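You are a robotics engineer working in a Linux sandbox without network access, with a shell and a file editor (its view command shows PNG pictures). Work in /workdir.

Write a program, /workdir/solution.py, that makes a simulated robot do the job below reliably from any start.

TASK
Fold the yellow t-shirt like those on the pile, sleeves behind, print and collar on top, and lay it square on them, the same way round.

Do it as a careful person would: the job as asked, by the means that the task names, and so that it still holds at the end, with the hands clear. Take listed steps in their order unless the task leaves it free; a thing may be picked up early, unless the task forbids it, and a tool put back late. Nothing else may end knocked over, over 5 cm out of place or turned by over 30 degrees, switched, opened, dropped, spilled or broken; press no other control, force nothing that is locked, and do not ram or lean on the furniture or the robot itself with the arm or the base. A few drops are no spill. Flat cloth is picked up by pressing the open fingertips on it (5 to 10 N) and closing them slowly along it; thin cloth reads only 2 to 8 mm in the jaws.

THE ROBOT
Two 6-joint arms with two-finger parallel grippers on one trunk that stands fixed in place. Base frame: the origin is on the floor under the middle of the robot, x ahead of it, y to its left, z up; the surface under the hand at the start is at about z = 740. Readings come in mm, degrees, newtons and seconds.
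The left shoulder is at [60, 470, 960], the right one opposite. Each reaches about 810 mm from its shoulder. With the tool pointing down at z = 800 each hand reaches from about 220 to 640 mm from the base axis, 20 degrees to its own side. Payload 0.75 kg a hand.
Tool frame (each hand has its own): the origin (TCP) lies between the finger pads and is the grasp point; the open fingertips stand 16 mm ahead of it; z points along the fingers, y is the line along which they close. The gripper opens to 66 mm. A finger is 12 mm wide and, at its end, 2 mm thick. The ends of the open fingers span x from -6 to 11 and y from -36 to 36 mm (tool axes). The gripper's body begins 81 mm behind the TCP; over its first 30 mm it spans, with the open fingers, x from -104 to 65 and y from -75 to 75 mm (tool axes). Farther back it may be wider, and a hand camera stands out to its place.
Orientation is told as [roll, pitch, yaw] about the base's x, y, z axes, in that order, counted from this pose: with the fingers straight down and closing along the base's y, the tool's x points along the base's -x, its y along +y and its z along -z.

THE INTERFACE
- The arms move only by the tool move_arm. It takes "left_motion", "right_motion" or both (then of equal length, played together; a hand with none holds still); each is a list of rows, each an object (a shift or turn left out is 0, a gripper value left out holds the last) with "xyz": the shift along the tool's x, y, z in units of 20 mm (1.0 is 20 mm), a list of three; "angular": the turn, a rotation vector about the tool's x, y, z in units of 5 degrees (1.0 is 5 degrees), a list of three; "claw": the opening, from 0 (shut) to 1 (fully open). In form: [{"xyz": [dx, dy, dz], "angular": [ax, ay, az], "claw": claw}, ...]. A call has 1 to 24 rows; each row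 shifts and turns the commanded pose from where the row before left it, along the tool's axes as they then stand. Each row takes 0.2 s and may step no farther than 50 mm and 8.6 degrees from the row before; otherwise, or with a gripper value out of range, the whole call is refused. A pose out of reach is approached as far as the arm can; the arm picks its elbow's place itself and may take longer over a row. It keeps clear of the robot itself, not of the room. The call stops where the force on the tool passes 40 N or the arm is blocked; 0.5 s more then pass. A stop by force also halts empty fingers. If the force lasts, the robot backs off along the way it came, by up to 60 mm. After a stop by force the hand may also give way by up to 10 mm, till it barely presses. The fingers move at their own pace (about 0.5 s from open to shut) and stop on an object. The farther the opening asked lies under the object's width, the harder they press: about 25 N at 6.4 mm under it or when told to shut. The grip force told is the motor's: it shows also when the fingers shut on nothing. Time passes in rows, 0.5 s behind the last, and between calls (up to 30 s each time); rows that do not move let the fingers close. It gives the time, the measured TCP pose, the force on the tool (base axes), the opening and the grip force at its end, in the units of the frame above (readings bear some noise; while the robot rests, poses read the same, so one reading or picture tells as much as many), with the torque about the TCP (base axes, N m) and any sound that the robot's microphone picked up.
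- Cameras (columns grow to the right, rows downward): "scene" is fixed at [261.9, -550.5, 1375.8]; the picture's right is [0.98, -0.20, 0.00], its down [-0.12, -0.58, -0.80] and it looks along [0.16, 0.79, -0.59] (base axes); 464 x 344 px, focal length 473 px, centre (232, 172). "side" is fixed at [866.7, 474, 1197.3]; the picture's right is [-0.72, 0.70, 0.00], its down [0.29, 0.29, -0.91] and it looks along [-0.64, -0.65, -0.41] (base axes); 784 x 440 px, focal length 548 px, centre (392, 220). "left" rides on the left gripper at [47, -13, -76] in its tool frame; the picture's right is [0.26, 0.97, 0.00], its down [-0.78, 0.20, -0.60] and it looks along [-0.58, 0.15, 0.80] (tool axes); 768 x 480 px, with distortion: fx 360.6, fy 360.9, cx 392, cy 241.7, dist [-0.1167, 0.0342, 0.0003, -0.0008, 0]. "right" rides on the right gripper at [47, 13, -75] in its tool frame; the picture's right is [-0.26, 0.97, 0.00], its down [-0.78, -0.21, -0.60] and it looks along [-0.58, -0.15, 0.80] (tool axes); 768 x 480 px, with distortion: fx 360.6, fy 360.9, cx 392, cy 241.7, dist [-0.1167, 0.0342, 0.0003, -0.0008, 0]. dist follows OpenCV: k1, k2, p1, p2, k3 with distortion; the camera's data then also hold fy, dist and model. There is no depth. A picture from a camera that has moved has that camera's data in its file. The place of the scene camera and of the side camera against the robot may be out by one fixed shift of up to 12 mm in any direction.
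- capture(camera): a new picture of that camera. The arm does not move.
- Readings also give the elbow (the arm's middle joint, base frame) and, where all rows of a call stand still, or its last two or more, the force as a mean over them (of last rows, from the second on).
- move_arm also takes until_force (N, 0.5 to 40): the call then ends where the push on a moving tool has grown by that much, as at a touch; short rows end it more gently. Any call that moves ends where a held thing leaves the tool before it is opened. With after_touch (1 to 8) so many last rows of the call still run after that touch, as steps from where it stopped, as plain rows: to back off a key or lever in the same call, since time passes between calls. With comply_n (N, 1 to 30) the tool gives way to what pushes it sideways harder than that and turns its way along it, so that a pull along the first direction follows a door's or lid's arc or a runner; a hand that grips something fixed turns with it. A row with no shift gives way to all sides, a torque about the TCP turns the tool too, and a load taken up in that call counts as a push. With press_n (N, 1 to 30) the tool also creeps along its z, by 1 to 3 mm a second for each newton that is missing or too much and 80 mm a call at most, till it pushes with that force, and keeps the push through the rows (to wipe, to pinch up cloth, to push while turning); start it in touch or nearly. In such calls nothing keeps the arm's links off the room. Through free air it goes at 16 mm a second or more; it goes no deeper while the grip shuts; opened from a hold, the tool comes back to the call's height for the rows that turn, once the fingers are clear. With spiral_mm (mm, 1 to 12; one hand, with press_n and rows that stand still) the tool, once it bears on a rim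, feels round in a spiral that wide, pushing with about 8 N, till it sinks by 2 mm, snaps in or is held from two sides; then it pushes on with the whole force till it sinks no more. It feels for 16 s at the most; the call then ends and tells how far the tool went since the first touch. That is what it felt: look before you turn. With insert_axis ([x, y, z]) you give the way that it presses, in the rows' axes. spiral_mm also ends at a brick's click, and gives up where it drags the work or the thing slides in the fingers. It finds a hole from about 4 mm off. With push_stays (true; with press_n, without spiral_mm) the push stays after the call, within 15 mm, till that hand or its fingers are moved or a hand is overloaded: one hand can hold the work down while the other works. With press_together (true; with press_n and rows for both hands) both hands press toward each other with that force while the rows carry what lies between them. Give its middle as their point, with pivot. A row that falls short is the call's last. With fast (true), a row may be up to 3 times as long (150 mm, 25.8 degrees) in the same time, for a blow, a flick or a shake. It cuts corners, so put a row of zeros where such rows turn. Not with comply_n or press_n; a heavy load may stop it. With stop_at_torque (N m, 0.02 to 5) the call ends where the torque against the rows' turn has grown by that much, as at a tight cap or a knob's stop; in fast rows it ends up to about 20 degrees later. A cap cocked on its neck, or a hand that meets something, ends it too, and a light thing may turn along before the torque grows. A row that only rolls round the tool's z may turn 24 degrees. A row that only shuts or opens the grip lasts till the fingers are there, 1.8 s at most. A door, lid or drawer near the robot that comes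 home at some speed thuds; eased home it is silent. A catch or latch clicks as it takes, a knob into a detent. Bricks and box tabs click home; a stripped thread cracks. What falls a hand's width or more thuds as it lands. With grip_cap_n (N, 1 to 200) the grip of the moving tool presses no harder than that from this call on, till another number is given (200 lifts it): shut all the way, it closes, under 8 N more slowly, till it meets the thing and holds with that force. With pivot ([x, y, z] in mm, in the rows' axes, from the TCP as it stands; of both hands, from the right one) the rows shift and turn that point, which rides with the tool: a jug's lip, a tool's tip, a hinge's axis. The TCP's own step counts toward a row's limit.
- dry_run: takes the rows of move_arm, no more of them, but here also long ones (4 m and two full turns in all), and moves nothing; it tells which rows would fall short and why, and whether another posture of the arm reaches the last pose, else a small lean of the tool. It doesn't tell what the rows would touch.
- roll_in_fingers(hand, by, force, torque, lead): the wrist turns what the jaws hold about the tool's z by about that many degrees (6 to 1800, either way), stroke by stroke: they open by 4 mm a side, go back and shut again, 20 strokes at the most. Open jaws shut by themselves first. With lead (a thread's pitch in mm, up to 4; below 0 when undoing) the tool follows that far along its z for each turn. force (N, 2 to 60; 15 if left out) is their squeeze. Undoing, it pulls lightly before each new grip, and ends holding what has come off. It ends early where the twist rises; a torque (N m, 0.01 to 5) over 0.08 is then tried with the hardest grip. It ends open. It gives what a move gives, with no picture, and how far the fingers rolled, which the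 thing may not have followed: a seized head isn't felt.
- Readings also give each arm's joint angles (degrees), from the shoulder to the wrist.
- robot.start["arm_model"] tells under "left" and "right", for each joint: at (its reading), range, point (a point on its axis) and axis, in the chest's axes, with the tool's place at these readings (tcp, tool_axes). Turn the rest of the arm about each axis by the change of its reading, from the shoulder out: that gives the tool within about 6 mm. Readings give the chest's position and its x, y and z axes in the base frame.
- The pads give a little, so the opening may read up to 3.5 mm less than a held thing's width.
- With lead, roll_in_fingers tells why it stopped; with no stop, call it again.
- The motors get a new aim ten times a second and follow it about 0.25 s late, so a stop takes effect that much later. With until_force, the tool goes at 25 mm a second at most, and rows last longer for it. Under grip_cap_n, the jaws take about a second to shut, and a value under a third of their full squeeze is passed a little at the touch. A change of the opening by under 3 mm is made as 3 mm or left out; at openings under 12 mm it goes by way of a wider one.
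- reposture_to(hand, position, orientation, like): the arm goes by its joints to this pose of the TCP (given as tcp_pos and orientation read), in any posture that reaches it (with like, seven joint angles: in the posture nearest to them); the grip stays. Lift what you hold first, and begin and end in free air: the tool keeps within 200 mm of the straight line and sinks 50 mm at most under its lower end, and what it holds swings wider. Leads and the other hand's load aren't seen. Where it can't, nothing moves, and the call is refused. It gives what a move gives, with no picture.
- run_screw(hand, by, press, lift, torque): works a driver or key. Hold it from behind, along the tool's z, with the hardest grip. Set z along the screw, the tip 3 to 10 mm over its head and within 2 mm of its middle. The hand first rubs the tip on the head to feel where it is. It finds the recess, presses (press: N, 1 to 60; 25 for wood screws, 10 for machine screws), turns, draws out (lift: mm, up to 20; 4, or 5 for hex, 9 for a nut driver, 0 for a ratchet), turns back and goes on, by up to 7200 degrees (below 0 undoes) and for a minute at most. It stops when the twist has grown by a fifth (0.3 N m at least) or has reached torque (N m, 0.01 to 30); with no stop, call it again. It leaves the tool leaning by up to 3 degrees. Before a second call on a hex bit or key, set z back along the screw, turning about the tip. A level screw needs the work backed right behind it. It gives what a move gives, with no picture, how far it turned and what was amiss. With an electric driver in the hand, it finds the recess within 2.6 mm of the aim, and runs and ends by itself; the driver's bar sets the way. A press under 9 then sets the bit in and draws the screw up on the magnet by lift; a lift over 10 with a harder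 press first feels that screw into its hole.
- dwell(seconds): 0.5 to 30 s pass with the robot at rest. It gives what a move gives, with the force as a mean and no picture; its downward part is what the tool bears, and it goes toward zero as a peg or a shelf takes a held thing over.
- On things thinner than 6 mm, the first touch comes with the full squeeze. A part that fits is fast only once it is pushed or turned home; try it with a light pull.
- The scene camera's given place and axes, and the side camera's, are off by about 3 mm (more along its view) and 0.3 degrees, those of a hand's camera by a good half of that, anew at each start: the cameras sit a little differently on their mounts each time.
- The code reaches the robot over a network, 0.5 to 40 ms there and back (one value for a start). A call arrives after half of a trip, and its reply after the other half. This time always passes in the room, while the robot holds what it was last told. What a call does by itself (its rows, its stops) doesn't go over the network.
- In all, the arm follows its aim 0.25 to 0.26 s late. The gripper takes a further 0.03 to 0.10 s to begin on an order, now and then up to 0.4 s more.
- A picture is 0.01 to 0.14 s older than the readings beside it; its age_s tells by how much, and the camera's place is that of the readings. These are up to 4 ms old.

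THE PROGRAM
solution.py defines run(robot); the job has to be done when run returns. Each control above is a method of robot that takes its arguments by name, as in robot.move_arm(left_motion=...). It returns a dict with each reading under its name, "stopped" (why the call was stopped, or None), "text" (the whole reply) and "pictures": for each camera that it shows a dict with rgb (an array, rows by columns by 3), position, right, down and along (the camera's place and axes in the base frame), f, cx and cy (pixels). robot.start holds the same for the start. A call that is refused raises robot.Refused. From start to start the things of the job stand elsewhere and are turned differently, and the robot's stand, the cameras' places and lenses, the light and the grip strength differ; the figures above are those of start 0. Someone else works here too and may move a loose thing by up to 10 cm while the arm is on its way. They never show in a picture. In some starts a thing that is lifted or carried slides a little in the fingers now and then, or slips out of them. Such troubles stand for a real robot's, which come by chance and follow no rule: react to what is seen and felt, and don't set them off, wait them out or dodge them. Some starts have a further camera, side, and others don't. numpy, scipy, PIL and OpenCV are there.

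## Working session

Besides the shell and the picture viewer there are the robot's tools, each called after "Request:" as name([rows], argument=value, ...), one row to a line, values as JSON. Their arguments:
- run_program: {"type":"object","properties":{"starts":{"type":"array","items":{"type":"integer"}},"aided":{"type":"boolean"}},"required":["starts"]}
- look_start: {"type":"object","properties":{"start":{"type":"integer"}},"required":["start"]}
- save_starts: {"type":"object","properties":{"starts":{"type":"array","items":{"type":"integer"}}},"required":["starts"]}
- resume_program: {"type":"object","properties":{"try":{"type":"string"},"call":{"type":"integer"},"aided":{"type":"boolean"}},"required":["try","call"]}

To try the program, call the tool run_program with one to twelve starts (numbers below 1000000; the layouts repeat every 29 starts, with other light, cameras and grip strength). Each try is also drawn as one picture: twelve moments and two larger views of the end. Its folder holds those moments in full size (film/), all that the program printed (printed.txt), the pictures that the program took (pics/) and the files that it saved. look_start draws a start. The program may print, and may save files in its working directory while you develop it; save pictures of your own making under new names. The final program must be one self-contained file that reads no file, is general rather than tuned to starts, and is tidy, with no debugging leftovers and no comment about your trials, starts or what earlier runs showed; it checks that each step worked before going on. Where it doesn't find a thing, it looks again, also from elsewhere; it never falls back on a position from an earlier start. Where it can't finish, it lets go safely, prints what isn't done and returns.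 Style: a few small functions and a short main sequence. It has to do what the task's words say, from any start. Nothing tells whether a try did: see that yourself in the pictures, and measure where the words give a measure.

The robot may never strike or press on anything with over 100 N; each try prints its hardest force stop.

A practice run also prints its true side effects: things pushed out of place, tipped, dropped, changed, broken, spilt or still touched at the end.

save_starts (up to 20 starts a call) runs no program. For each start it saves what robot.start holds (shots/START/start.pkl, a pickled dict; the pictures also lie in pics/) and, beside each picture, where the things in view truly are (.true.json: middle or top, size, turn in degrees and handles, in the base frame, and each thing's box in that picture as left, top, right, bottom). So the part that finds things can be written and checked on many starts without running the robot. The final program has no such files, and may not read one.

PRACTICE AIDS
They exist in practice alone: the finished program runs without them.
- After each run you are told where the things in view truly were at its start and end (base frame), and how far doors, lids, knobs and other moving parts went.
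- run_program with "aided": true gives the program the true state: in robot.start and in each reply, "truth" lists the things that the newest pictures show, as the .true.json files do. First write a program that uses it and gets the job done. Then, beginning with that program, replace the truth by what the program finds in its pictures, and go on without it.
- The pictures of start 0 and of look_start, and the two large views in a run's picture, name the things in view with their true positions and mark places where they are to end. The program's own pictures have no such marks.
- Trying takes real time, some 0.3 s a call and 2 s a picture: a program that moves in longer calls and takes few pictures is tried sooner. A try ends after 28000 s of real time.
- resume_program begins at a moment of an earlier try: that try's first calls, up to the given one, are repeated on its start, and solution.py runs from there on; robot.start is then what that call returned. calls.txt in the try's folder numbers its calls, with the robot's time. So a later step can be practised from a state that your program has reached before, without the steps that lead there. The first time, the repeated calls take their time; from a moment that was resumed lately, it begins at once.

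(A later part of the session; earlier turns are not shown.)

```bash
cd /workdir; ls; wc -l src/*.py; cat src/c_job.py
```

```text
dev
pics
runs
shots
solution.py
src
src_027
start0
tmp
  203 src/a_move.py
  287 src/b_see.py
  377 src/c_job.py
   84 src/dbg.py
    5 src/exp.py
  956 total

# ---------------------------------------------------------------- handling cloth

def set_down(arms, poses, openings, press):
    """Brings the open fingertips down to these touching poses and past them, allowing for the arms' lag."""
    arms.swift({hand: raised(p, 90) for hand, p in poses.items()}, openings)
    arms.go({hand: raised(p, 28) for hand, p in poses.items()}, step=32)
    lag = {hand: np.r_[(arms.sent[hand] - arms.measured(hand))[:3].clip(-12, 12), 0, 0, 0] for hand in poses}
    arms.go({hand: raised(p + lag[hand], -press) for hand, p in poses.items()}, step=16)


class Bite(NamedTuple):
    """Where the jaws are centred, the direction in which they close, the way into the cloth, and their opening."""
    place: complex
    along: complex
    inward: complex
    opening: float
    tilt: float = 0


def take(arms, bites, top=0):
    """Pinches the cloth with each hand; one that comes up empty tries again farther in."""
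    poses, empty = {}, list(bites)
    for attempt in range(3):
        for hand in empty:
            bite = bites[hand]
            poses[hand] = closing(hand, bite.place + 8 * attempt * bite.inward, bite.along, bite.tilt, top)
        set_down(arms, {hand: poses[hand] for hand in empty}, {hand: bites[hand].opening for hand in empty}, 3 + 2 * attempt)
        arms.grip(empty, 0, grip_cap_n=25)
        empty = [hand for hand in bites if not arms.holds(hand)]
        if not empty:
            return poses
    raise Setback("the fingers found no hold on the cloth")


def carry(arms, paths, step=48):
    arms.go(paths, step)
    check(all(map(arms.holds, paths)), "the cloth slipped out of the fingers")


def let_go(arms, hands, away, opening=28):
    """Opens the fingers, draws them out of the cloth by this shift and lifts them."""
    arms.grip(hands, opening)
    arms.go({hand: [arms.goal[hand] + [away.real, away.imag, up, 0, 0, 0] for up in (28, 95)] for hand in hands}, step=[25, 40])


def lay(arms, ends, yaws, drop, starts):
    """Lifts the shirt by both hands, sets its lower edge down far off and draws it flat towards the robot."""
    lift, draw = {}, {}
    for hand, end, yaw, x in zip(HANDS, ends, yaws, starts):
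        now, far = arms.goal[hand], complex(x, end.imag)
        lift[hand] = [pose(flat(now), max(160, now[2] - TABLE), now[5]),
                      pose((flat(now) + far) / 2 - 40, drop + 20, yaw, 10), pose(far, drop + 45, yaw, 20)]
        draw[hand] = [pose(far, drop + 15, yaw, 20), pose(end + 60, 85, yaw, 22), pose(end, 24, yaw, 22)]
    carry(arms, lift)
    carry(arms, draw)


def nudge(arms, hand, place, shift, turn, top=0):
    """Slides and turns the folded shirt with the open fingertips pressed on its middle."""
    yaw = outward(hand, place + shift / 2) - turn / 2
    path = [touching(hand, place + k * shift, yaw + k * turn, top=top) for k in (0, 1)]
    tilt = max(abs(flat(p[3:])) for p in path)
    path = [touching(hand, place + k * shift, yaw + k * turn, tilt, top) for k in np.linspace(0, 1, 4)]
    set_down(arms, {hand: path[0]}, None, 0)
    lag = arms.goal[hand] - path[0]
    arms.go({hand: [p + lag for p in path[1:]]}, step=20, turn=6)
    arms.go({hand: raised(arms.goal[hand], 80)})


def put_down(arms):
    """After a setback: lays whatever the hands still hold on the free part of the table."""
    holders = [hand for hand in HANDS if arms.holds(hand)]
    for hand in reversed(HANDS):
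        with suppress(Setback):
            if hand in holders[:1]:
                side = 1 if hand == "left" else -1
                yaw, now = outward(hand, 420 + 100j), arms.goal[hand]
                arms.go({hand: [pose(flat(now), max(200, now[2] - TABLE), now[5]), pose(430 + 100j, 450, yaw),
                                pose(400 + 100j + 110j * side, 70, yaw)]})
        with suppress(Setback):
            let_go(arms, [hand], 0j, 50)
            arms.swift({hand: viewpoint(hand, SURVEY[hand])})


# ---------------------------------------------------------------- the job

SURVEY = {"left": 450 + 235j, "right": 430 + 0j}
FOLD, NEAR_X = 114, 308


def hem_place(eyes, wanted):
    """The y nearest to the wanted one at which the hem stays clear of the pile."""
    corners = eyes.pile.frame.world((np.array([1, -1]) * LENGTH + 1j * WIDTH) / 2)
    return max(wanted, corners.imag.max() + 30)


def loose_end(mask, side):
    """A bite on the corner of the shirt that sticks out to this side (1 is left, -1 right)."""
    line, middle = outline(mask), GRID[mask].mean()
    line = line[abs(line - flat(SHOULDER["left"])) < 715]
    check(len(line), "the shirt is out of reach")
    end = line[(.6 * abs(line - middle) + .4 * ((line - middle) / heading(105 * side)).real).argmax()]
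    line = line[abs(line - end) < 75]
    out = unit(line.mean() - middle) * heading(25 * side)
    return Bite(farthest(line, out) - 23 * out, 1j * out, -out, 52)


def shoulder_bite(frame):
    return Bite(frame.world(50 + 1j * FOLD), 1j * frame.axis, frame.axis, 40)


def spread(arms, eyes, side):
    """Hangs the shirt from a loose end and lays it out between that and its lowest corner, which stays held."""
    take(arms, {"left": loose_end(eyes.shirt()[0], side)})
    arms.swift({"right": viewpoint("right", SURVEY["right"])})
    carry(arms, {"left": [pose(400 + 100j, 260, -47), pose(400 + 30j, 630, -52, 70 * heading(-52))]})
    carry(arms, {"left": [pose(400 + 70j, 450, -50, 60 * heading(-50)), pose(400 + 260j, 340, -32, 40 * heading(-32))]})
    eyes.look(scene=False, right=SURVEY["right"])
    cloth = [GRID[mask] for mask in eyes.loose_cloth(eyes.top(), 1500)]
    cloth = np.concatenate([part for part in cloth if part.imag.max() > 60] or cloth)
    end = cloth.imag.min()
    note("tail", end)
    check(end < 170, "the shirt's lowest corner is not on the table")
    take(arms, {"right": Bite(cloth[abs(cloth.imag - end - 17) < 8].mean(), 1, 1j, 52)})
    y, span = hem_place(eyes, -170), min(535, 505 - end)
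    lay(arms, (NEAR_X + 1j * (y + span), NEAR_X + 1j * y), (-90, 90), 300, (660, 660))
    let_go(arms, ["left"], 0j, 66)
    return y


def lay_out(arms, eyes, side):
    """Lays the shirt flat with its collar to the left; tells whether its front is up."""
    for _ in range(4):
        eyes.look(left=480 + 1j * (spread(arms, eyes, side) + 290))
        mask, printed = eyes.shirt()
        frame, clear = collar(outline(mask))
        note("diagonal", clear, printed, bearing(frame.axis), mask.sum() * CELL ** 2)
        if clear and abs(bearing(frame.axis * heading(120))) < 50 and mask.sum() * CELL ** 2 > 90000:
            yaw = take(arms, {"left": shoulder_bite(frame)})["left"][5] - bearing(frame.axis) - 90
            y = hem_place(eyes, -70 if printed else -130)
            lay(arms, (NEAR_X + 20 + 1j * (y + 410), NEAR_X + 1j * y), (yaw, 90), 400, (780, 690))
            let_go(arms, HANDS, -28 + 0j)
            return not printed
        let_go(arms, ["right"], 0j)
        eyes.look(**SURVEY)
        side = -1
    raise Setback("the collar did not come to lie open")


def near_edge(line, frame):
    """The frame at the collar that runs along the near edge, that edge's distance from it, and its waviness."""
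    z = frame.local(line)
    edge = z[(z.real > 70) & (z.real < 410) & (z.imag < z.imag.min() + 110)]
    fit = np.polyfit(edge.real, edge.imag, 1)
    return Frame(frame.origin, frame.axis * heading(np.degrees(fit[0]))), -fit[1], np.ptp(edge.imag - np.polyval(fit, edge.real))


def fold_near_side(arms, eyes, front_up):
    """Turns the shirt over by its far fold line until it lies on its front with the near side folded in."""
    for _ in range(4):
        eyes.look(**SURVEY)
        mask, printed = eyes.shirt()
        line, front_up = outline(mask), front_up or printed
        frame, clear = collar(line)
        check(clear, "the collar does not show")
        along, half, waviness = near_edge(line, frame)
        corner = farthest(line, along.axis * heading(35))
        z = along.local(corner)
        note("flat", front_up, np.round(frame.origin), bearing(frame.axis), bearing(along.axis), half, waviness, np.round(z))
        if not front_up and 80 < half < 130 and waviness < 30 and 430 < z.real < 510 and 245 < half + z.imag < 325:
            return line, along, half
        check(z.real > 380, "the hem does not lie open")
        hem = np.roll(line, -abs(line - corner).argmin())[:26]
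        inward = -1j * unit(hem[-1] - hem[5])
        closes, deep, opening = VAR["hem"]
        bites = {"left": shoulder_bite(frame), "right": Bite(hem[15] + deep * inward, inward * closes, inward, opening)}
        poses = take(arms, bites)
        yaws = poses["left"][5] - bearing(frame.axis) - 90, poses["right"][5] - bearing(-inward) - 90
        gathered = deep + (opening / 2 if closes == 1 else 5)
        y = hem_place(eyes, -70 if front_up else -130) + gathered - 8
        lay(arms, (NEAR_X + 1j * (y + 438 - gathered), NEAR_X + 1j * y), yaws, 365, (790, 690))
        let_go(arms, HANDS, -28 + 0j)
        front_up = not front_up
    raise Setback("the near side did not fold straight")


def fold_far_side(arms, eyes, line, frame, half):
    """Carries the far sleeve and the far corner of the hem over onto the back."""
    fold = 2 * np.clip(half, 103, 113) - half
    outs = {"left": frame.axis * heading(105), "right": frame.axis * heading(45)}
    corners = {hand: farthest(line, out) for hand, out in outs.items()}
    poses = take(arms, {hand: Bite(corners[hand] - 8 * out, out, -out, 40) for hand, out in outs.items()})
    paths = {}
    for hand, height, yaw in ("left", VAR["high"], -90), ("right", 28, 90):
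        z = frame.local(corners[hand] - 22 * outs[hand])
        radius = z.imag - fold
        reach = radius - .4 * (height - 20) if hand == "left" else radius + 6
        paths[hand] = [pose(frame.world(complex(z.real, fold + (radius - reach + (radius + reach) * np.cos(k * np.pi)) / 2)),
                            26 + k * (height - 26) + .6 * radius * np.sin(k * np.pi),
                            poses[hand][5] + k * (yaw - poses[hand][5]), 45j * k * frame.axis) for k in np.linspace(.2, 1, 5)]
    carry(arms, paths)
    let_go(arms, HANDS, -45j * frame.axis, 34)


def fold_hem(arms, eyes):
    """Draws the strip in by its hem and drops the hem on the shoulders."""
    eyes.look(**SURVEY)
    mask = eyes.shirt()[0]
    frame, length, width, bulge = strip = box(mask, 1j)
    note("strip", np.round(frame.origin), bearing(frame.axis), strip[1:])
    check(420 < length < 510 and 170 < width < 250 and bulge < 45, "the sides are not folded square")
    z = frame.local(outline(mask))
    sides = z.imag[abs(z.real + length / 2 - 25) < 15]
    axis = frame.axis
    poses = take(arms, {"left": Bite(frame.world(complex(13 - length / 2, sides.min() + 13)), 1j * axis, axis * heading(45), 44, 44),
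                        "right": Bite(frame.world(complex(13 - length / 2, sides.max() - 13)), 1j * axis, axis * heading(-45), 44, 35)})
    way = (-10, 120), (-90, 250), (-15, 215), (70, 170), (125, 115), (VAR["ahead"], VAR["drop"])
    paths = {}
    for hand, side, sag, tilts in ("left", -1, 15, (45, 55, 50, 50, 55, 55)), ("right", 1, 5, (35, 40, 30, 25, 20, 20)):
        start = frame.world(complex(25 - length / 2, frame.local(flat(poses[hand])).imag + 4 * side))
        paths[hand] = [pose(start + ahead * axis, height + sag * (height > 200), bearing(side * axis), tilt * side * axis)
                       for (ahead, height), tilt in zip(way, tilts)]
    carry(arms, paths, 35)
    let_go(arms, HANDS, 25 * axis, 40)


def folded(eyes, axis):
    """The rectangle of the folded shirt on the table, and its mask."""
    mask = eyes.shirt()[0]
    found = box(mask, axis)
    note("bundle", np.round(found.frame.origin), bearing(found.frame.axis), found[1:])
    check(abs(found.length - LENGTH) < 50 and abs(found.width - WIDTH) < 45 and found.bulge < 45,
          "the shirt is not folded to the pile's size")
    return found, mask


def peel(arms, eyes, shirt):
    """Takes the folded shirt by its fold and rolls it over its collar end onto its back."""
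    frame, length, *_ = shirt
    fold = frame.world(-length / 2)
    yaw = take(arms, {"left": Bite(fold + 10 * frame.axis, frame.axis, frame.axis, 46)})["left"][5]
    way = (-10, 70, 0), (-40, 150, 0), (40, 170, 10), (150, 170, 20), (235, 150, 25), (305, 90, 30), (355, 40, 30)
    carry(arms, {"left": [pose(fold + ahead * frame.axis, height, yaw, -lean * frame.axis) for ahead, height, lean in way]}, 35)
    let_go(arms, ["left"], 35 * frame.axis, 33)
    return Frame(fold + 240 * frame.axis, -frame.axis)


def stage(pile):
    """Where the folded shirt waits to be drawn onto the pile."""
    towards = np.clip(bearing(pile.axis), *np.degrees(np.arcsin(np.clip((pile.origin.real - [540, 380]) / 280, -1, 1))))
    towards = np.clip(towards, bearing(pile.axis) - 20, bearing(pile.axis) + 20)
    return Frame(pile.origin + 275j * heading(towards) / np.cos(np.radians(towards) - np.angle(pile.axis)), pile.axis)


def swing_round(arms, eyes, shirt):
    """Lifts the folded shirt by both shoulders, turns it and lays it on its back, the same way round as the pile."""
    frame, length, width, _ = shirt
    sides = {"left": -1, "right": 1}
    poses = take(arms, {hand: Bite(frame.world(complex(length / 2 - 30, side * (width / 2 - 20))), frame.axis * heading(VAR["corner"] * side),
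                                   -frame.axis * heading(45 * side), 58, VAR["tilt"]) for hand, side in sides.items()})
    half, goal = width / 2 - 24, stage(eyes.pile.frame)
    for place in np.linspace(goal.origin, 400 + 1j * max(goal.origin.imag, -20), 20):
        goal = Frame(place, goal.axis)
        if all(abs(goal.world(100 - 1j * side * half) - flat(SHOULDER[hand])) < 690 for hand, side in sides.items()):
            break
    turn = wrap(bearing(-goal.axis / frame.axis))
    hang = frame.world(length / 2 - 170)
    way = [(frame.world(length / 2 - back), height, 0) for back, height in ((45, 90), (120, 200), (170, 285))]
    way += [(hang + k * (goal.world(-110) - hang), 285, k) for k in (.25, .5, .75, 1)]
    way += [(goal.world(ahead), height, 1) for ahead, height in ((-105, 225), (-10, 160), (65, 85), (100, 42))]
    paths = {hand: [] for hand in HANDS}
    for hand, side in sides.items():
        for place, height, k in way:
            out = 1j * side * frame.axis * heading(k * turn)
            paths[hand].append(pose(place + half * out, height, poses[hand][5] + k * turn, -20 * out))
    carry(arms, paths, 32)
    let_go(arms, HANDS, 25 * goal.axis, 40)
    return goal


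def turn_over(arms, eyes):
    eyes.look(left=430 + 60j)
    shirt = folded(eyes, 1j)[0]
    if VAR["stop"] == "bundle":
        raise _Enough
    if VAR["turn"] == "peel":
        return peel(arms, eyes, shirt)
    if VAR["turn"] == "first":
        nudge(arms, "left", shirt.frame.origin, 430 + 30j - shirt.frame.origin, 90)
        eyes.look(left=430 + 30j)
        shirt = folded(eyes, -1)[0]
    return swing_round(arms, eyes, shirt)


def bring_beside_pile(arms, eyes, frame):
    """Turns and slides the folded shirt until it lies beside the pile, the same way round."""
    for attempt in range(6):
        places = {"left": frame.origin + 60j} if frame.origin.imag > -120 else {}
        eyes.look(right=eyes.pile.frame.origin + (0 if places else 40j), **places)
        eyes.find_pile()
        found, mask = folded(eyes, frame.axis)
        frame, logo = found.frame, eyes.top(10).logo(mask)
        check(logo, "the print is not on top")
        pile = eyes.pile.frame
        shift, turn = stage(pile).origin - frame.origin, bearing(pile.axis / frame.axis)
        note("stage", np.round(pile.origin), bearing(pile.axis), eyes.pile[1:], np.round(shift), turn, np.round(frame.local(logo.origin)), bearing(logo.axis / frame.axis))
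        if abs(shift) < 22 and abs(turn) < 6:
            return found, logo
        need = {hand: abs(frame.origin + np.array([0, shift]) - flat(SHOULDER[hand])).max() for hand in HANDS}
        hand = min(HANDS, key=need.get)
        if need[hand] > (615 if abs(turn) > 30 else 670):
            hand, z = min(HANDS, key=lambda hand: abs(frame.origin - flat(SHOULDER[hand]))), pile.local(415 + 0j)
            shift = pile.world(complex(z.real, max(z.imag, 275))) - frame.origin
        nudge(arms, hand, frame.origin, shift, turn + 4 * np.sign(turn))
        frame = Frame(frame.origin + shift, pile.axis)
    raise Setback("the shirt did not come to lie beside the pile")


def draw_onto_pile(arms, eyes, shirt):
    """Takes the folded shirt by the side that faces the pile and draws it up onto it."""
    pile, across = eyes.pile.frame, 1j * shirt.frame.axis
    back = unit(shirt.frame.origin - pile.origin)
    along = -np.clip((back / across).imag / (back / across).real, -.45, .45) * -shirt.width / 2
    yaw = take(arms, {"right": Bite(shirt.frame.world(complex(along, 12 - shirt.width / 2)), across, across, 56)})["right"][5]
    end = pile.world(complex(along, 8 - shirt.width / 2))
    way = (250, 90, 0), (220, 140, 5), (160, 150, 10), (80, 130, 20), (0, 75, 30)
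    carry(arms, {"right": [pose(end + before * back, height, yaw, lean * across) for before, height, lean in way]}, 35)
    let_go(arms, ["right"], -35 * across, 33)


def square_up(arms, eyes, shirt, logo):
    """Finds the shirt on the pile by its print, and nudges it until it lies square."""
    pile = eyes.pile.frame
    for attempt in range(4):
        eyes.look(right=pile.origin)
        seen = eyes.top(PILE_HEIGHT + 10).logo(abs(GRID - pile.origin) < 170)
        check(seen, "the print does not show on the pile")
        frame = Frame(seen.world(logo.local(shirt.frame.origin)), seen.axis * shirt.frame.axis / logo.axis)
        shift, turn = pile.origin - frame.origin, bearing(pile.axis / frame.axis)
        note("on pile", np.round(-shift / pile.axis), -turn)
        if abs(shift) < 8 and abs(turn) < 4 or attempt == 3:
            break
        check(abs(shift) < 50 and abs(turn) < 25, "the shirt lies askew on the pile")
        nudge(arms, "right", frame.origin, shift + 5 * unit(shift), turn + 2 * np.sign(turn), PILE_HEIGHT)
    check(abs(shift) < 18 and abs(turn) < 7, "the shirt lies askew on the pile")


def locate_pile(eyes):
    for place in 480 - 480j, 440 - 280j, 520 - 380j:
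        if eyes.find_pile():
            return
        eyes.look(left=ASIDE["left"], right=eyes.pile.frame.origin if eyes.pile else place)
    check(eyes.find_pile() or eyes.pile, "the pile is not in sight")


def run(robot):
    arms = Arms(robot)
    eyes = Eyes(robot, arms)
    for attempt in range(VAR["attempts"]):
        try:
            if attempt:
                eyes.look(**SURVEY)
            else:
                locate_pile(eyes)
            front_up = lay_out(arms, eyes, 1 if attempt else -1)
            fold_far_side(arms, eyes, *fold_near_side(arms, eyes, front_up))
            fold_hem(arms, eyes)
            shirt, logo = bring_beside_pile(arms, eyes, turn_over(arms, eyes))
            draw_onto_pile(arms, eyes, shirt)
            square_up(arms, eyes, shirt, logo)
            print("The shirt lies folded on the pile.")
            return
        except Setback as setback:
            print("Setback:", setback)
            put_down(arms)
    print("Not done: the shirt is not folded on the pile.")
```

```bash
cd /workdir; cat src/a_move.py src/dbg.py src/exp.py; cat tmp/build.py
```

```text
"""Folds the t-shirt like those on the pile and lays it on them.

Places on the table are complex numbers x + iy (mm), angles are degrees, heights count from the table's top.
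A pose is [x, y, z, lean towards x, lean towards y, yaw]; the fingers close across the yaw.
"""
from contextlib import suppress
from typing import NamedTuple

import cv2
import numpy as np
from scipy import ndimage
from scipy.optimize import least_squares
from scipy.spatial.transform import Rotation

TABLE = 740.0
LENGTH, WIDTH, PILE_HEIGHT = 244, 215, 41
HANDS = ("left", "right")
SHOULDER = {"left": np.array([60., 470, 960]), "right": np.array([60., -470, 960])}
DOWN = np.diag([-1., 1, -1])


class Setback(Exception):
    """A step did not work."""


def check(condition, complaint):
    if not condition:
        raise Setback(complaint)


def heading(angle):
    return np.exp(1j * np.radians(angle))


def bearing(z):
    return np.angle(z, deg=True)


def unit(z):
    return z / (abs(z) + 1e-9)


def wrap(angle, period=360):
    return (angle + period / 2) % period - period / 2


def flat(points):
    return points[..., 0] + 1j * points[..., 1]


class Frame(NamedTuple):
    """A place and a direction on the table."""
    origin: complex
    axis: complex

    def world(self, z):
        return self.origin + self.axis * z

    def local(self, z):
        return (z - self.origin) / self.axis


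# ---------------------------------------------------------------- moving

def pose(place, height, yaw, lean=0j):
    return np.array([place.real, place.imag, TABLE + height, lean.real, lean.imag, yaw])


def raised(p, by):
    return p + [0, 0, by, 0, 0, 0]


def rotation(p):
    lean = Rotation.from_rotvec([p[4], -p[3], 0], degrees=True)
    return (lean * Rotation.from_euler("z", p[5], degrees=True)).as_matrix() @ DOWN


def outward(hand, place):
    return bearing(place - flat(SHOULDER[hand]))


def slack(hand, position, leans):
    """How far inside the arm's range the tool is at this position, for each of these leans."""
    leans = np.radians(np.atleast_2d(leans))
    tilt = np.linalg.norm(leans, axis=1)
    tool = np.c_[leans * np.sinc(tilt / np.pi)[:, None], -np.cos(tilt)]
    wrist = position - 200 * tool - SHOULDER[hand]
    radius, span = abs(flat(wrist)), np.linalg.norm(wrist, axis=1)
    slope, bend = np.arctan2(radius, wrist[:, 2]), np.arccos(np.minimum(span / 606, 1))
    along = (tool[:, 2] + 1j * (flat(tool) / unit(flat(wrist))).real) * np.exp(-1j * (slope + bend))
    pitch = np.degrees(np.arccos(np.clip(along.real, -1, 1)))
    return np.min([595 - span, 2 * (78.8 - np.degrees(slope - bend)), 2 * (120 - pitch), 100 * along.imag - 12], axis=0)


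def reachable(hand, p):
    """The pose, leaning more or less far away from the shoulder as the arm needs."""
    out = heading(outward(hand, flat(p)))
    leans = np.linspace([p[3:5]] * 2, np.outer((110, -10), (out.real, out.imag)), 220).reshape(-1, 2)
    return np.r_[p[:3], leans[np.minimum(slack(hand, p[:3], leans), 0).argmax()], p[5]]


def touching(hand, place, yaw, tilt=0, top=0):
    """The pose with both fingertips on a surface round this place, tilted as far as the arm needs."""
    for tilt in np.arange(tilt, 47.):
        p = pose(place, top, yaw, tilt * heading(yaw))
        axes = rotation(p)
        p[:2] -= (axes @ [5, 0, 16])[:2]
        p[2] -= min((axes @ [x, 0, 16])[2] for x in (-6, 11))
        if slack(hand, p[:3], p[3:5])[0] >= 0:
            break
    return p


def closing(hand, place, along, tilt=0, top=0):
    """The touching pose that closes as nearly along this direction as the arm can."""
    out = outward(hand, place)
    bias = -25 if hand == "left" else 25
    off = wrap(bearing(along) + 90 - out - bias, 180) + bias
    for cut in range(0, 120, 5):
        p = touching(hand, place, out + np.sign(off) * max(abs(off) - cut, 0), tilt, top)
        if slack(hand, p[:3], p[3:5])[0] >= 0:
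            return p
    raise Setback(f"the {hand} hand does not reach the cloth")


def viewpoint(hand, place):
    """A pose whose camera sees this place from above, between the open fingers."""
    side = 1 if hand == "left" else -1
    at = complex(np.clip(place.real + 90, 480, 600), np.clip(place.imag + 215 * side, -690, 690))
    out = outward(hand, at)
    return pose(at, 530, out - 160 * side, 36 * heading(out))


class Arms:
    """Moves the hands along lists of poses."""

    def __init__(self, robot):
        self.robot, self.reply = robot, robot.start
        self.goal = {hand: self.measured(hand) for hand in HANDS}
        self.sent = dict(self.goal)

    def measured(self, hand):
        position = np.array(self.reply[hand + "_tcp_pos"], float)
        axes = Rotation.from_euler("xyz", self.reply[hand + "_orientation"], degrees=True).as_matrix() @ DOWN
        lean = unit(flat(axes[:, 2])) * np.degrees(np.arccos(np.clip(-axes[2, 2], -1, 1)))
        p = np.r_[position, lean.real, lean.imag, 0]
        out = outward(hand, flat(p))
        p[5] = out + wrap(-bearing(flat((rotation(p).T @ axes)[:, 0])) - out)
        return p

    def rows(self, legs, step, turn):
        """Equally many rows for each hand, from the first pose of its leg to the second."""
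        paths = {hand: np.array([self.sent[hand], *(reachable(hand, p) for p in np.linspace(*leg, 13)[1:])])
                 for hand, leg in legs.items()}
        cost = np.zeros(12)
        for path in paths.values():
            turns = Rotation.from_matrix([rotation(p).T @ rotation(q) for p, q in zip(path, path[1:])])
            shifts = np.linalg.norm(np.diff(path[:, :3], axis=0), axis=1)
            cost = np.max([cost, shifts / step, np.degrees(turns.magnitude()) / turn], axis=0)
        time = np.r_[0, np.cumsum(cost + 1e-6)]
        ticks = np.linspace(0, time[-1], int(time[-1]) + 2)
        rows = {}
        for hand, path in paths.items():
            self.goal[hand], self.sent[hand] = legs[hand][1], path[-1]
            path = np.array([np.interp(ticks, time, column) for column in path.T]).T
            rows[hand] = [{"xyz": list(rotation(p).T @ (q - p)[:3] / 20),
                           "angular": list(Rotation.from_matrix(rotation(p).T @ rotation(q)).as_rotvec(True) / 5)}
                          for p, q in zip(path, path[1:])]
        return rows

    def call(self, rows, **options):
        """Plays the rows; tells whether the arms could follow them all."""
        self.reply = self.robot.move_arm(**{hand + "_motion": rows[hand] for hand in rows}, **options)
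        short = self.reply["stopped"] or "out of reach" in self.reply["text"]
        for hand in rows if short else ():
            self.goal[hand] = self.sent[hand] = self.measured(hand)
        check(not self.reply["stopped"], self.reply["stopped"])
        return not short

    def go(self, paths, step=48, turn=8, opening=None, **options):
        """paths gives each moving hand a pose or a list of poses; step may be a list, one for each leg."""
        paths = {hand: np.atleast_2d(path) for hand, path in paths.items()}
        rows = {hand: [] for hand in paths}
        for i, size in enumerate(np.broadcast_to(step, max(map(len, paths.values())))):
            legs = {hand: (self.goal[hand], path[min(i, len(path) - 1)]) for hand, path in paths.items()}
            for hand, leg in self.rows(legs, size, turn).items():
                rows[hand] += leg if opening is None else [dict(row, claw=opening[hand] / 66) for row in leg]
        for i in range(0, max(map(len, rows.values())), 24):
            if not self.call({hand: rows[hand][i:i + 24] for hand in rows}, **options):
                if max(np.linalg.norm((path[-1] - self.goal[hand])[:3]) for hand, path in paths.items()) > 30:
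                    check(max(map(len, paths.values())) > 1, "a pose is out of reach")
                    self.go({hand: path[-1] for hand, path in paths.items()}, np.max(step), turn, opening, **options)
                return

    def swift(self, paths, opening=None):
        self.go(paths, step=90, turn=22, opening=opening or dict.fromkeys(paths, 66), fast=True)

    def grip(self, hands, opening, **options):
        self.call({hand: [{"claw": opening / 66}] for hand in hands}, **options)

    def holds(self, hand):
        return self.reply[hand + "_gripper_width"] > 1 and self.reply[hand + "_gripper_force"] > 5



# ================================================================ development only
import time as _time, traceback as _tb
np.set_printoptions(suppress=True, precision=1, linewidth=200)
_LOG = open("log.txt", "w")
VAR = dict(attempts=3, until=120, cap=1e9, high=45, hem=(1, 14, 60), ahead=160, drop=70, stop=None, turn="direct", corner=45, tilt=0, shots=False)
_S = dict(t=0, n=0, k=0)
def _f(a):
    if isinstance(a, (float, np.floating)): return f"{a:.1f}"
    if isinstance(a, tuple): return "(" + " ".join(map(_f, a)) + ")"
    return str(a)
def note(*a):
    print(f"{_S['t']:.0f}s #{_S['n']}", *map(_f, a), file=_LOG, flush=True)
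class _Robot:
    def __init__(s, r): s.r, s.start, s.Refused = r, r.start, r.Refused
    def move_arm(s, **k):
        L = s.r.move_arm(**k); _S['t'] = L['t']; _S['n'] += 1
        if L['t'] > VAR['cap']: raise _Enough
        extra = [l for l in L['text'].split('\n') if l and ':' not in l[:32] and 'joints allow' not in l]
        if L['stopped'] or extra: note("!!", L['stopped'], extra)
        return L
    def capture(s, camera):
        L = s.r.capture(camera=camera); _S['n'] += 1
        for t in L.get('truth') or []:
            if 'own_corners' in t: _S['truth'] = t
            elif 'size' in t and t['centre'][2] > 760: _S['pile'] = t
        return L
_call = Arms.call
def _logged(s, rows, **o):
    ok = _call(s, rows, **o)
    for h in rows:
        note("  .", h, len(rows[h]), s.sent[h].round(), "err", (s.measured(h) - s.sent[h])[:3].round(), "F", np.round(s.reply[h + "_force"]), "w", s.reply[h + "_gripper_width"])
    if VAR['shots'] and any(map(s.holds, HANDS)) or VAR['shots'] == 2: s.robot.capture('scene'); s.robot.capture('side')
    return ok
Arms.call = _logged
def _save(eyes):
    im = np.zeros((*SHAPE, 3), np.uint8); best = np.zeros(SHAPE)
    for v in eyes.views:
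        c, steep, _ = v.from_above(6); u = steep > best; best[u] = steep[u]; im[u] = np.clip(np.exp(c[u]) - 3, 0, 255)
    _S['k'] += 1
    cv2.imwrite(f"top{_S['k']:02d}_{_S.get('step')}.png", im[..., ::-1])
    t = _S.pop('truth', None)
    note("LOOK", _S['k'], _S.get('step'), "fix", [v.fix.round(2).tolist() for v in eyes.views])
    if t: note("  truth", {k: v for k, v in t.items() if k not in ("name", "box")}, _S.pop('pile', {}).get('centre'))
_look = Eyes.look
def _looked(s, *a, **k):
    _look(s, *a, **k); _save(s)
Eyes.look = _looked
class _Enough(Exception): pass
def _wrap(name):
    f = globals()[name]
    def g(*a, **k):
        old = _S.get('step'); _S['step'] = name; note("STEP", name)
        if name == 'locate_pile': _save(a[0]); note('left edge', a[0].left_edge)
        try: return f(*a, **k)
        except Setback as e: note("SETBACK", name, e); raise
        finally:
            _S['step'] = old
            if name == 'put_down' and _S['t'] > VAR['until']: raise _Enough
    globals()[name] = g
for _n in "locate_pile spread lay_out fold_near_side fold_far_side fold_hem turn_over swing_round peel bring_beside_pile draw_onto_pile square_up put_down".split(): _wrap(_n)
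_run = run
def resumed(robot):
    r = _Robot(robot); r.start = dict(robot.start, pictures={})
    for n in "scene", "side":
        try: r.start['pictures'][n] = r.capture(n)['pictures'][n]
        except Exception: pass
    arms = Arms(r); eyes = Eyes(r, arms); locate_pile(eyes)
    try: exec(open('/workdir/src/exp.py').read(), globals(), dict(arms=arms, eyes=eyes, robot=r))
    except Setback as e: print('Setback', e)
def run(robot):
    note("clock", _time.strftime('%H:%M:%S'))
    if robot.start.get('t', 0) > 1:
        try: resumed(robot)
        except _Enough: pass
        except Exception: note("CRASH", _tb.format_exc()); print('crash')
        return note("END", _time.strftime('%H:%M:%S'))
    key = round(robot.start['left_tcp_pos'][0] + 1000 * robot.start['left_tcp_pos'][1])
    VAR.update(_VARIANTS.get(key, {})); note("VAR", VAR)
    try: _run(_Robot(robot))
    except _Enough: pass
    except Exception: note("CRASH", _tb.format_exc()); print('crash')
    note("END", _time.strftime('%H:%M:%S'))
VAR.update(shots=True)
fold_hem(arms, eyes)
shirt, logo = bring_beside_pile(arms, eyes, turn_over(arms, eyes))
draw_onto_pile(arms, eyes, shirt)
eyes.look(right=eyes.pile.frame.origin)
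# build.py [final] | build.py "start:dict" ...
import sys,pickle
src=''.join(open(f'/workdir/src/{f}.py').read() for f in ('a_move','b_see','c_job'))
if sys.argv[1:]!=['final']:
    V={}
    for a in sys.argv[1:]:
        ss,d=a.split(':',1)
        for s in ss.split(','):
            p=pickle.load(open(f'/workdir/shots/{s}/start.pkl','rb'))['left_tcp_pos']; V[round(p[0]+1000*p[1])]=eval(f'dict({d})')
    src+=open('/workdir/src/dbg.py').read()+f'_VARIANTS = {V!r}\n'
open('/workdir/solution.py','w').write(src)
```

```bash
cd /workdir; cat src/b_see.py
```

```text
# ---------------------------------------------------------------- seeing

CELL, CORNER, SHAPE = 2.0, 120 - 780j, (410, 720)
GRID = CORNER + CELL * flat(np.stack(np.indices(SHAPE), -1))
ASIDE = {"left": 440 + 230j, "right": 460 - 420j}
FINGERS = ([(0, 120), (300, 108), (300, 180), (140, 480), (0, 480)],
           [(480, 200), (508, 165), (768, 285), (768, 480), (525, 480)])


def blur(image, sigma):
    return cv2.GaussianBlur(image.astype(np.float32), (0, 0), sigma)


def morph(mask, kind, radius):
    disc = cv2.getStructuringElement(cv2.MORPH_ELLIPSE, (2 * int(radius / CELL) + 1,) * 2)
    return cv2.morphologyEx(mask.astype(np.uint8), kind, disc) > 0


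def patches(mask, least=5000):
    """The connected parts of a mask with more than this area, the largest first."""
    _, labels, stats, _ = cv2.connectedComponentsWithStats(mask.astype(np.uint8))
    areas = stats[1:, cv2.CC_STAT_AREA] * CELL ** 2
    return [labels == i + 1 for i in np.argsort(-areas) if areas[i] > least]


class View:
    """One picture, with a correction (turn in degrees, shift in mm) of its camera's pose."""

    def __init__(self, name, picture, fix=(0,) * 6):
        self.picture, self.fix = picture, np.array(fix, float)
        self.doubt = np.repeat((3, 6) if name in HANDS else (.3, 8), 3)
        free = np.ones(picture["rgb"].shape[:2], np.uint8)
        for finger in map(np.array, FINGERS if name in HANDS else ()):
            if name == "right":
                finger[:, 0] = np.where(finger[:, 0] < 768, 784 - finger[:, 0], 0)
            cv2.fillPoly(free, [finger], 0)
        self.layers = np.dstack([np.log(blur(picture["rgb"], .7) + 3), free]).astype(np.float32)

    def camera(self, fix):
        axes = np.array([self.picture[key] for key in ("right", "down", "along")], float)
        return self.picture["position"] + fix[3:], cv2.Rodrigues(np.radians(fix[:3]))[0].T @ axes

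    def rays(self, places, height=0):
        position, axes = self.camera(self.fix)
        return (np.stack([places.real, places.imag, np.full(places.shape, TABLE + height)], -1) - position) @ axes.T

    def hits(self, rays, fix):
        position, axes = self.camera(fix)
        rays = rays @ axes
        return flat(position) + flat(rays) * (TABLE - position[2]) / rays[:, 2]

    def from_above(self, height=0):
        """On the grid at this height: the logarithm of the colours, how steeply they are seen, and where wood is."""
        p, rays = self.picture, self.rays(GRID, height)
        k1, k2 = p.get("dist", (0, 0))[:2]
        u = rays[..., :2] / np.maximum(rays[..., 2:], 1)
        r = np.minimum((u ** 2).sum(-1, keepdims=True), 3)
        u = u * (1 + k1 * r + k2 * r * r) * (p["f"], p.get("fy", p["f"])) + (p["cx"], p["cy"])
        top = cv2.remap(self.layers, np.clip(u, -9, 9999).astype(np.float32), None, cv2.INTER_LINEAR)
        steep = (p["position"][2] - TABLE - height) / np.linalg.norm(rays, axis=-1)
        steep *= (top[..., 3] > .99) & (steep > .33)
        red, yellow = top[..., 0] - top[..., 1], top[..., 1] - top[..., 2]
        wood = (steep > 0) & (top[..., 1] > 3.2) & (red > .08) & (yellow < .36) & (yellow < red)
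        return top[..., :3], steep, wood

    def read_grain(self):
        colour, _, wood = self.from_above()
        self.wood = mask = morph(wood, cv2.MORPH_ERODE, 6).astype(np.float32)

        def mean(image, sigma):
            return blur(image * mask, sigma) / (blur(mask, sigma) + 1e-4)

        bands = [mean(c, 1.5) - mean(c, 7) for c in (colour[..., 0] - colour[..., 2], colour.mean(-1))]
        self.grain = np.dstack([band * mask / (np.sqrt(mean(band ** 2, 14)) + 1e-3) for band in bands])


def grain_matches(a, b, reach, half=22):
    """Pairs of places at which two views show the same patch of the wood's grain."""
    size = 2 * half + 1
    cover = [cv2.blur(view.wood, (size, size), borderType=cv2.BORDER_CONSTANT) for view in (a, b)]
    pairs = []
    for i, j in np.argwhere(((cover[0] > .85) & (cover[1] > .6))[half:-half:18, half:-half:18]) * 18:
        i0, j0 = max(i - reach, 0), max(j - reach, 0)
        patch = a.grain[i:i + size, j:j + size]
        score = cv2.matchTemplate(b.grain[i0:i + size + reach, j0:j + size + reach], patch, cv2.TM_CCORR)
        u, v = np.unravel_index(score.argmax(), score.shape)
        if score[u, v] > .42 * patch.size and 0 < u < score.shape[0] - 1 and 0 < v < score.shape[1] - 1:
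            pairs.append([GRID[i + half, j + half], GRID[i0 + u + half, j0 + v + half]])
    return np.array(pairs)


def register(views, known=()):
    """Corrects the views' poses until they agree on the grain, with each other and with the known ones."""
    everyone = [*views, *known]
    for reach, tolerance in (40, 10), (12, 3), (5, 2):
        for view in views:
            view.read_grain()
        links = [(i, j, a.rays(pairs[:, 0]), b.rays(pairs[:, 1]))
                 for i, a in enumerate(views) for j, b in enumerate(everyone) if j > i
                 for pairs in [grain_matches(a, b, reach)] if len(pairs) >= 4]

        def misfit(x):
            fixes = [*x.reshape(-1, 6), *(view.fix for view in known)]
            out = [fix / view.doubt for fix, view in zip(fixes, views)]
            for i, j, a, b in links:
                gap = (everyone[i].hits(a, fixes[i]) - everyone[j].hits(b, fixes[j])) / tolerance
                size = abs(gap) ** 2 + 1e-9
                out.append((.5 * gap * np.sqrt(np.log1p(size) / size)).view(float))
            return np.concatenate(out)

        best = least_squares(misfit, np.ravel([view.fix for view in views]), max_nfev=20).x
        for view, fix in zip(views, best.reshape(-1, 6)):
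            view.fix = fix


def below_median(image, radius=30):
    """By how much each cell lies under the median of its surroundings."""
    return cv2.medianBlur(np.clip(image * 100 + 100, 0, 255).astype(np.uint8), int(radius / CELL) * 2 + 1) / 100 - 1 - image


class Top:
    """Where the views together show wood, yellow cloth and its print, seen from above."""

    def __init__(self, views, height=4, left_edge=np.inf):
        yellow, self.wood, self.seen = np.zeros((3, *SHAPE), bool)
        ink, best = np.zeros((2, *SHAPE))
        for view in views:
            colour, steep, wood = view.from_above(height)
            if not wood.any():
                continue
            red, green, blue = np.moveaxis(colour - np.median(colour[wood], axis=0), -1, 0)
            cloth = (steep > 0) & (green - blue > np.interp(green, (.35, .9), (.34, .12)))
            cloth &= np.where(GRID.imag < left_edge, green > -1, (green > .1) & (green - blue > .34))
            clear = cv2.distanceTransform((steep > 0).astype(np.uint8), cv2.DIST_L2, 3).clip(max=8)
            merit = clear * steep ** 2 * np.where(morph(cloth | wood, cv2.MORPH_CLOSE, 24), 1, .01)
            use = merit > best
            best[use], yellow[use], self.wood[use], self.seen[use] = merit[use], cloth[use], wood[use], True
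            ink[use] = np.minimum(below_median(red - blue), 1.5 * below_median(red))[use]
        yellow = morph(yellow, cv2.MORPH_OPEN, 2)
        self.cloth = ndimage.binary_fill_holes(yellow | morph(yellow, cv2.MORPH_CLOSE, 14) & ~self.wood)
        self.ink = np.maximum(ink - .07, 0) * morph(self.cloth, cv2.MORPH_ERODE, 10)

    def left_edge(self):
        """The y at which the table ends on the left."""
        rows = (GRID[:, 0].real > 300) & (GRID[:, 0].real < 780)
        share = self.wood[rows].sum(0) / ((self.seen & ~self.cloth)[rows].sum(0) + 1)
        beyond = (GRID[0].imag > 0) & (share < .75)
        return GRID[0].imag[beyond].min(initial=GRID.imag.max())

    def logo(self, mask):
        """The frame of the print on this cloth (in its ring, towards the collar), or None."""
        ink = self.ink * mask
        dense = blur(ink, 5)
        if dense.max() < .2:
            return None
        ring = GRID.flat[dense.argmax()]
        for _ in range(3):
            ring = np.average(GRID, weights=ink * (abs(GRID - ring) < 26))
        text = ink * (abs(GRID - ring) > 30) * (abs(GRID - ring) < 95)
        if text.sum() < 10:
            return None
        return Frame(ring, unit(ring - np.average(GRID, weights=text)))


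def resampled(line, step=4):
    length = np.r_[0, np.cumsum(abs(np.diff(line)))]
    return np.interp(np.arange(0, length[-1], step), length, line)


def outline(mask):
    """Points round the mask, clockwise and 4 mm apart."""
    contours = cv2.findContours(mask.astype(np.uint8), cv2.RETR_EXTERNAL, cv2.CHAIN_APPROX_NONE)[0]
    line = CORNER + CELL * flat(max(contours, key=len)[:, 0, ::-1])
    line = ndimage.gaussian_filter1d(line, 2, mode="wrap")
    return resampled(line if (line.conj() * np.roll(line, 1)).imag.sum() > 0 else line[::-1])


class Box(NamedTuple):
    """A rectangle of cloth; its frame lies in its middle."""
    frame: Frame
    length: float
    width: float
    bulge: float


def box(mask, axis):
    """The rectangle whose sides follow the mask's edges, with its length roughly along this axis."""
    line = outline(mask)
    edges = np.roll(line, 10) - line
    for _ in range(4):
        off = wrap(bearing(edges / axis), 90)
        axis = axis * heading(np.average(off, weights=1 / (1 + (off / 12) ** 4)))
    z = line / axis
    middle = complex(z.real.max() + z.real.min(), z.imag.max() + z.imag.min()) / 2
    z = z - middle
    ends, sides = z.real[abs(z.imag) < .75 * z.imag.max()], z.imag[abs(z.real) < .7 * z.real.max()]
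    low, high = (complex(*(sign * np.percentile(sign * v[sign * v > 0], 70) for v in (ends, sides))) for sign in (-1, 1))
    size, z = high - low, z - (high + low) / 2
    bulge = np.maximum(abs(z.real) - size.real / 2, abs(z.imag) - size.imag / 2).max()
    return Box(Frame((middle + (high + low) / 2) * axis, axis), size.real, size.imag, bulge)


# The flat shirt's outline from the collar over one shoulder: real parts count towards the hem, imaginary ones sideways.
COLLAR = [-53j, 14 - 30j, 19, 14 + 30j, 53j, 42 + 146j]
SLEEVE = [108 + 268j, 205 + 218j]


def matches(line, corners):
    """For each point of the outline: the frame that fits these corners to it from there on, and the misfit."""
    model = resampled(np.array(corners))
    runs = line[(np.arange(len(line))[:, None] + np.arange(len(model))) % len(line)]
    axes = unit(runs @ (model - model.mean()).conj())
    origins = runs.mean(1) - axes * model.mean()
    return origins, axes, np.sqrt((abs(origins[:, None] + axes[:, None] * model - runs) ** 2).mean(1))


def collar(line):
    """The shirt's frame at its collar, and whether the collar, a shoulder and its sleeve show clearly."""
    rough = matches(line, COLLAR + SLEEVE)[2]
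    origins, axes, fine = matches(line, COLLAR)
    i = (rough + 2 * fine).argmin()
    return Frame(origins[i], axes[i]), rough[i] < 16 and fine[i] < 7.5


def farthest(line, direction):
    return line[(line / direction).real.argmax()]


class Eyes:
    """Looks at the table with the hands' cameras and the scene camera."""

    def __init__(self, robot, arms):
        self.robot, self.arms = robot, arms
        pictures = robot.start["pictures"]
        fixed = [View(name, pictures[name]) for name in ("scene", "side") if name in pictures]
        self.views = self.pictures(**ASIDE)
        self.known = fixed + self.views
        register(self.known)
        for view in self.known:
            view.read_grain()
        self.views.append(fixed[0])
        self.left_edge = Top(self.views).left_edge()
        self.pile = None

    def pictures(self, **places):
        """Pictures of these places; any other empty hand gets out of the way."""
        idle = {hand: place for hand, place in ASIDE.items() if not self.arms.holds(hand)}
        self.arms.swift({hand: viewpoint(hand, place) for hand, place in {**idle, **places}.items()})
        return [View(hand, self.robot.capture(camera=hand)["pictures"][hand]) for hand in places]

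    def look(self, scene=True, **places):
        self.views = self.pictures(**places)
        register(self.views, self.known)
        if scene:
            self.views.append(View("scene", self.robot.capture(camera="scene")["pictures"]["scene"], self.known[0].fix))

    def top(self, height=4):
        return Top(self.views, height, self.left_edge)

    def find_pile(self):
        """Notes the rectangle of the pile, with its axis towards the collars; tells whether it showed clearly."""
        top = self.top(PILE_HEIGHT - 9)
        found = [box(mask, logo.axis) for mask in patches(morph(top.cloth, cv2.MORPH_OPEN, 12), 20000)
                 for logo in [top.logo(mask)] if logo and logo.origin.imag < 0]
        if not found:
            return False
        pile = min(found, key=lambda pile: pile.frame.origin.imag)
        clear = pile.bulge < 10 and abs(pile.length - LENGTH + 10) < 18 and abs(pile.width - WIDTH + 5) < 15
        if clear or not self.pile:
            self.pile = pile
        return clear

    def loose_cloth(self, top, least):
        """The patches of cloth on the table beside the pile."""
        z = self.pile.frame.local(GRID)
        beside = ((abs(z.real) > LENGTH / 2 + 26) | (abs(z.imag) > WIDTH / 2 + 26)) & (z.imag > -WIDTH / 2)
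        masks = patches(top.cloth & beside & (GRID.real < 790), least)
        check(masks, "the shirt is not in sight")
        return masks

    def shirt(self):
        """The mask of the shirt on the table, and whether its print shows."""
        top = self.top()
        mask = self.loose_cloth(top, 12000)[0]
        return mask, (top.ink * mask).sum() * CELL ** 2 > 280
```

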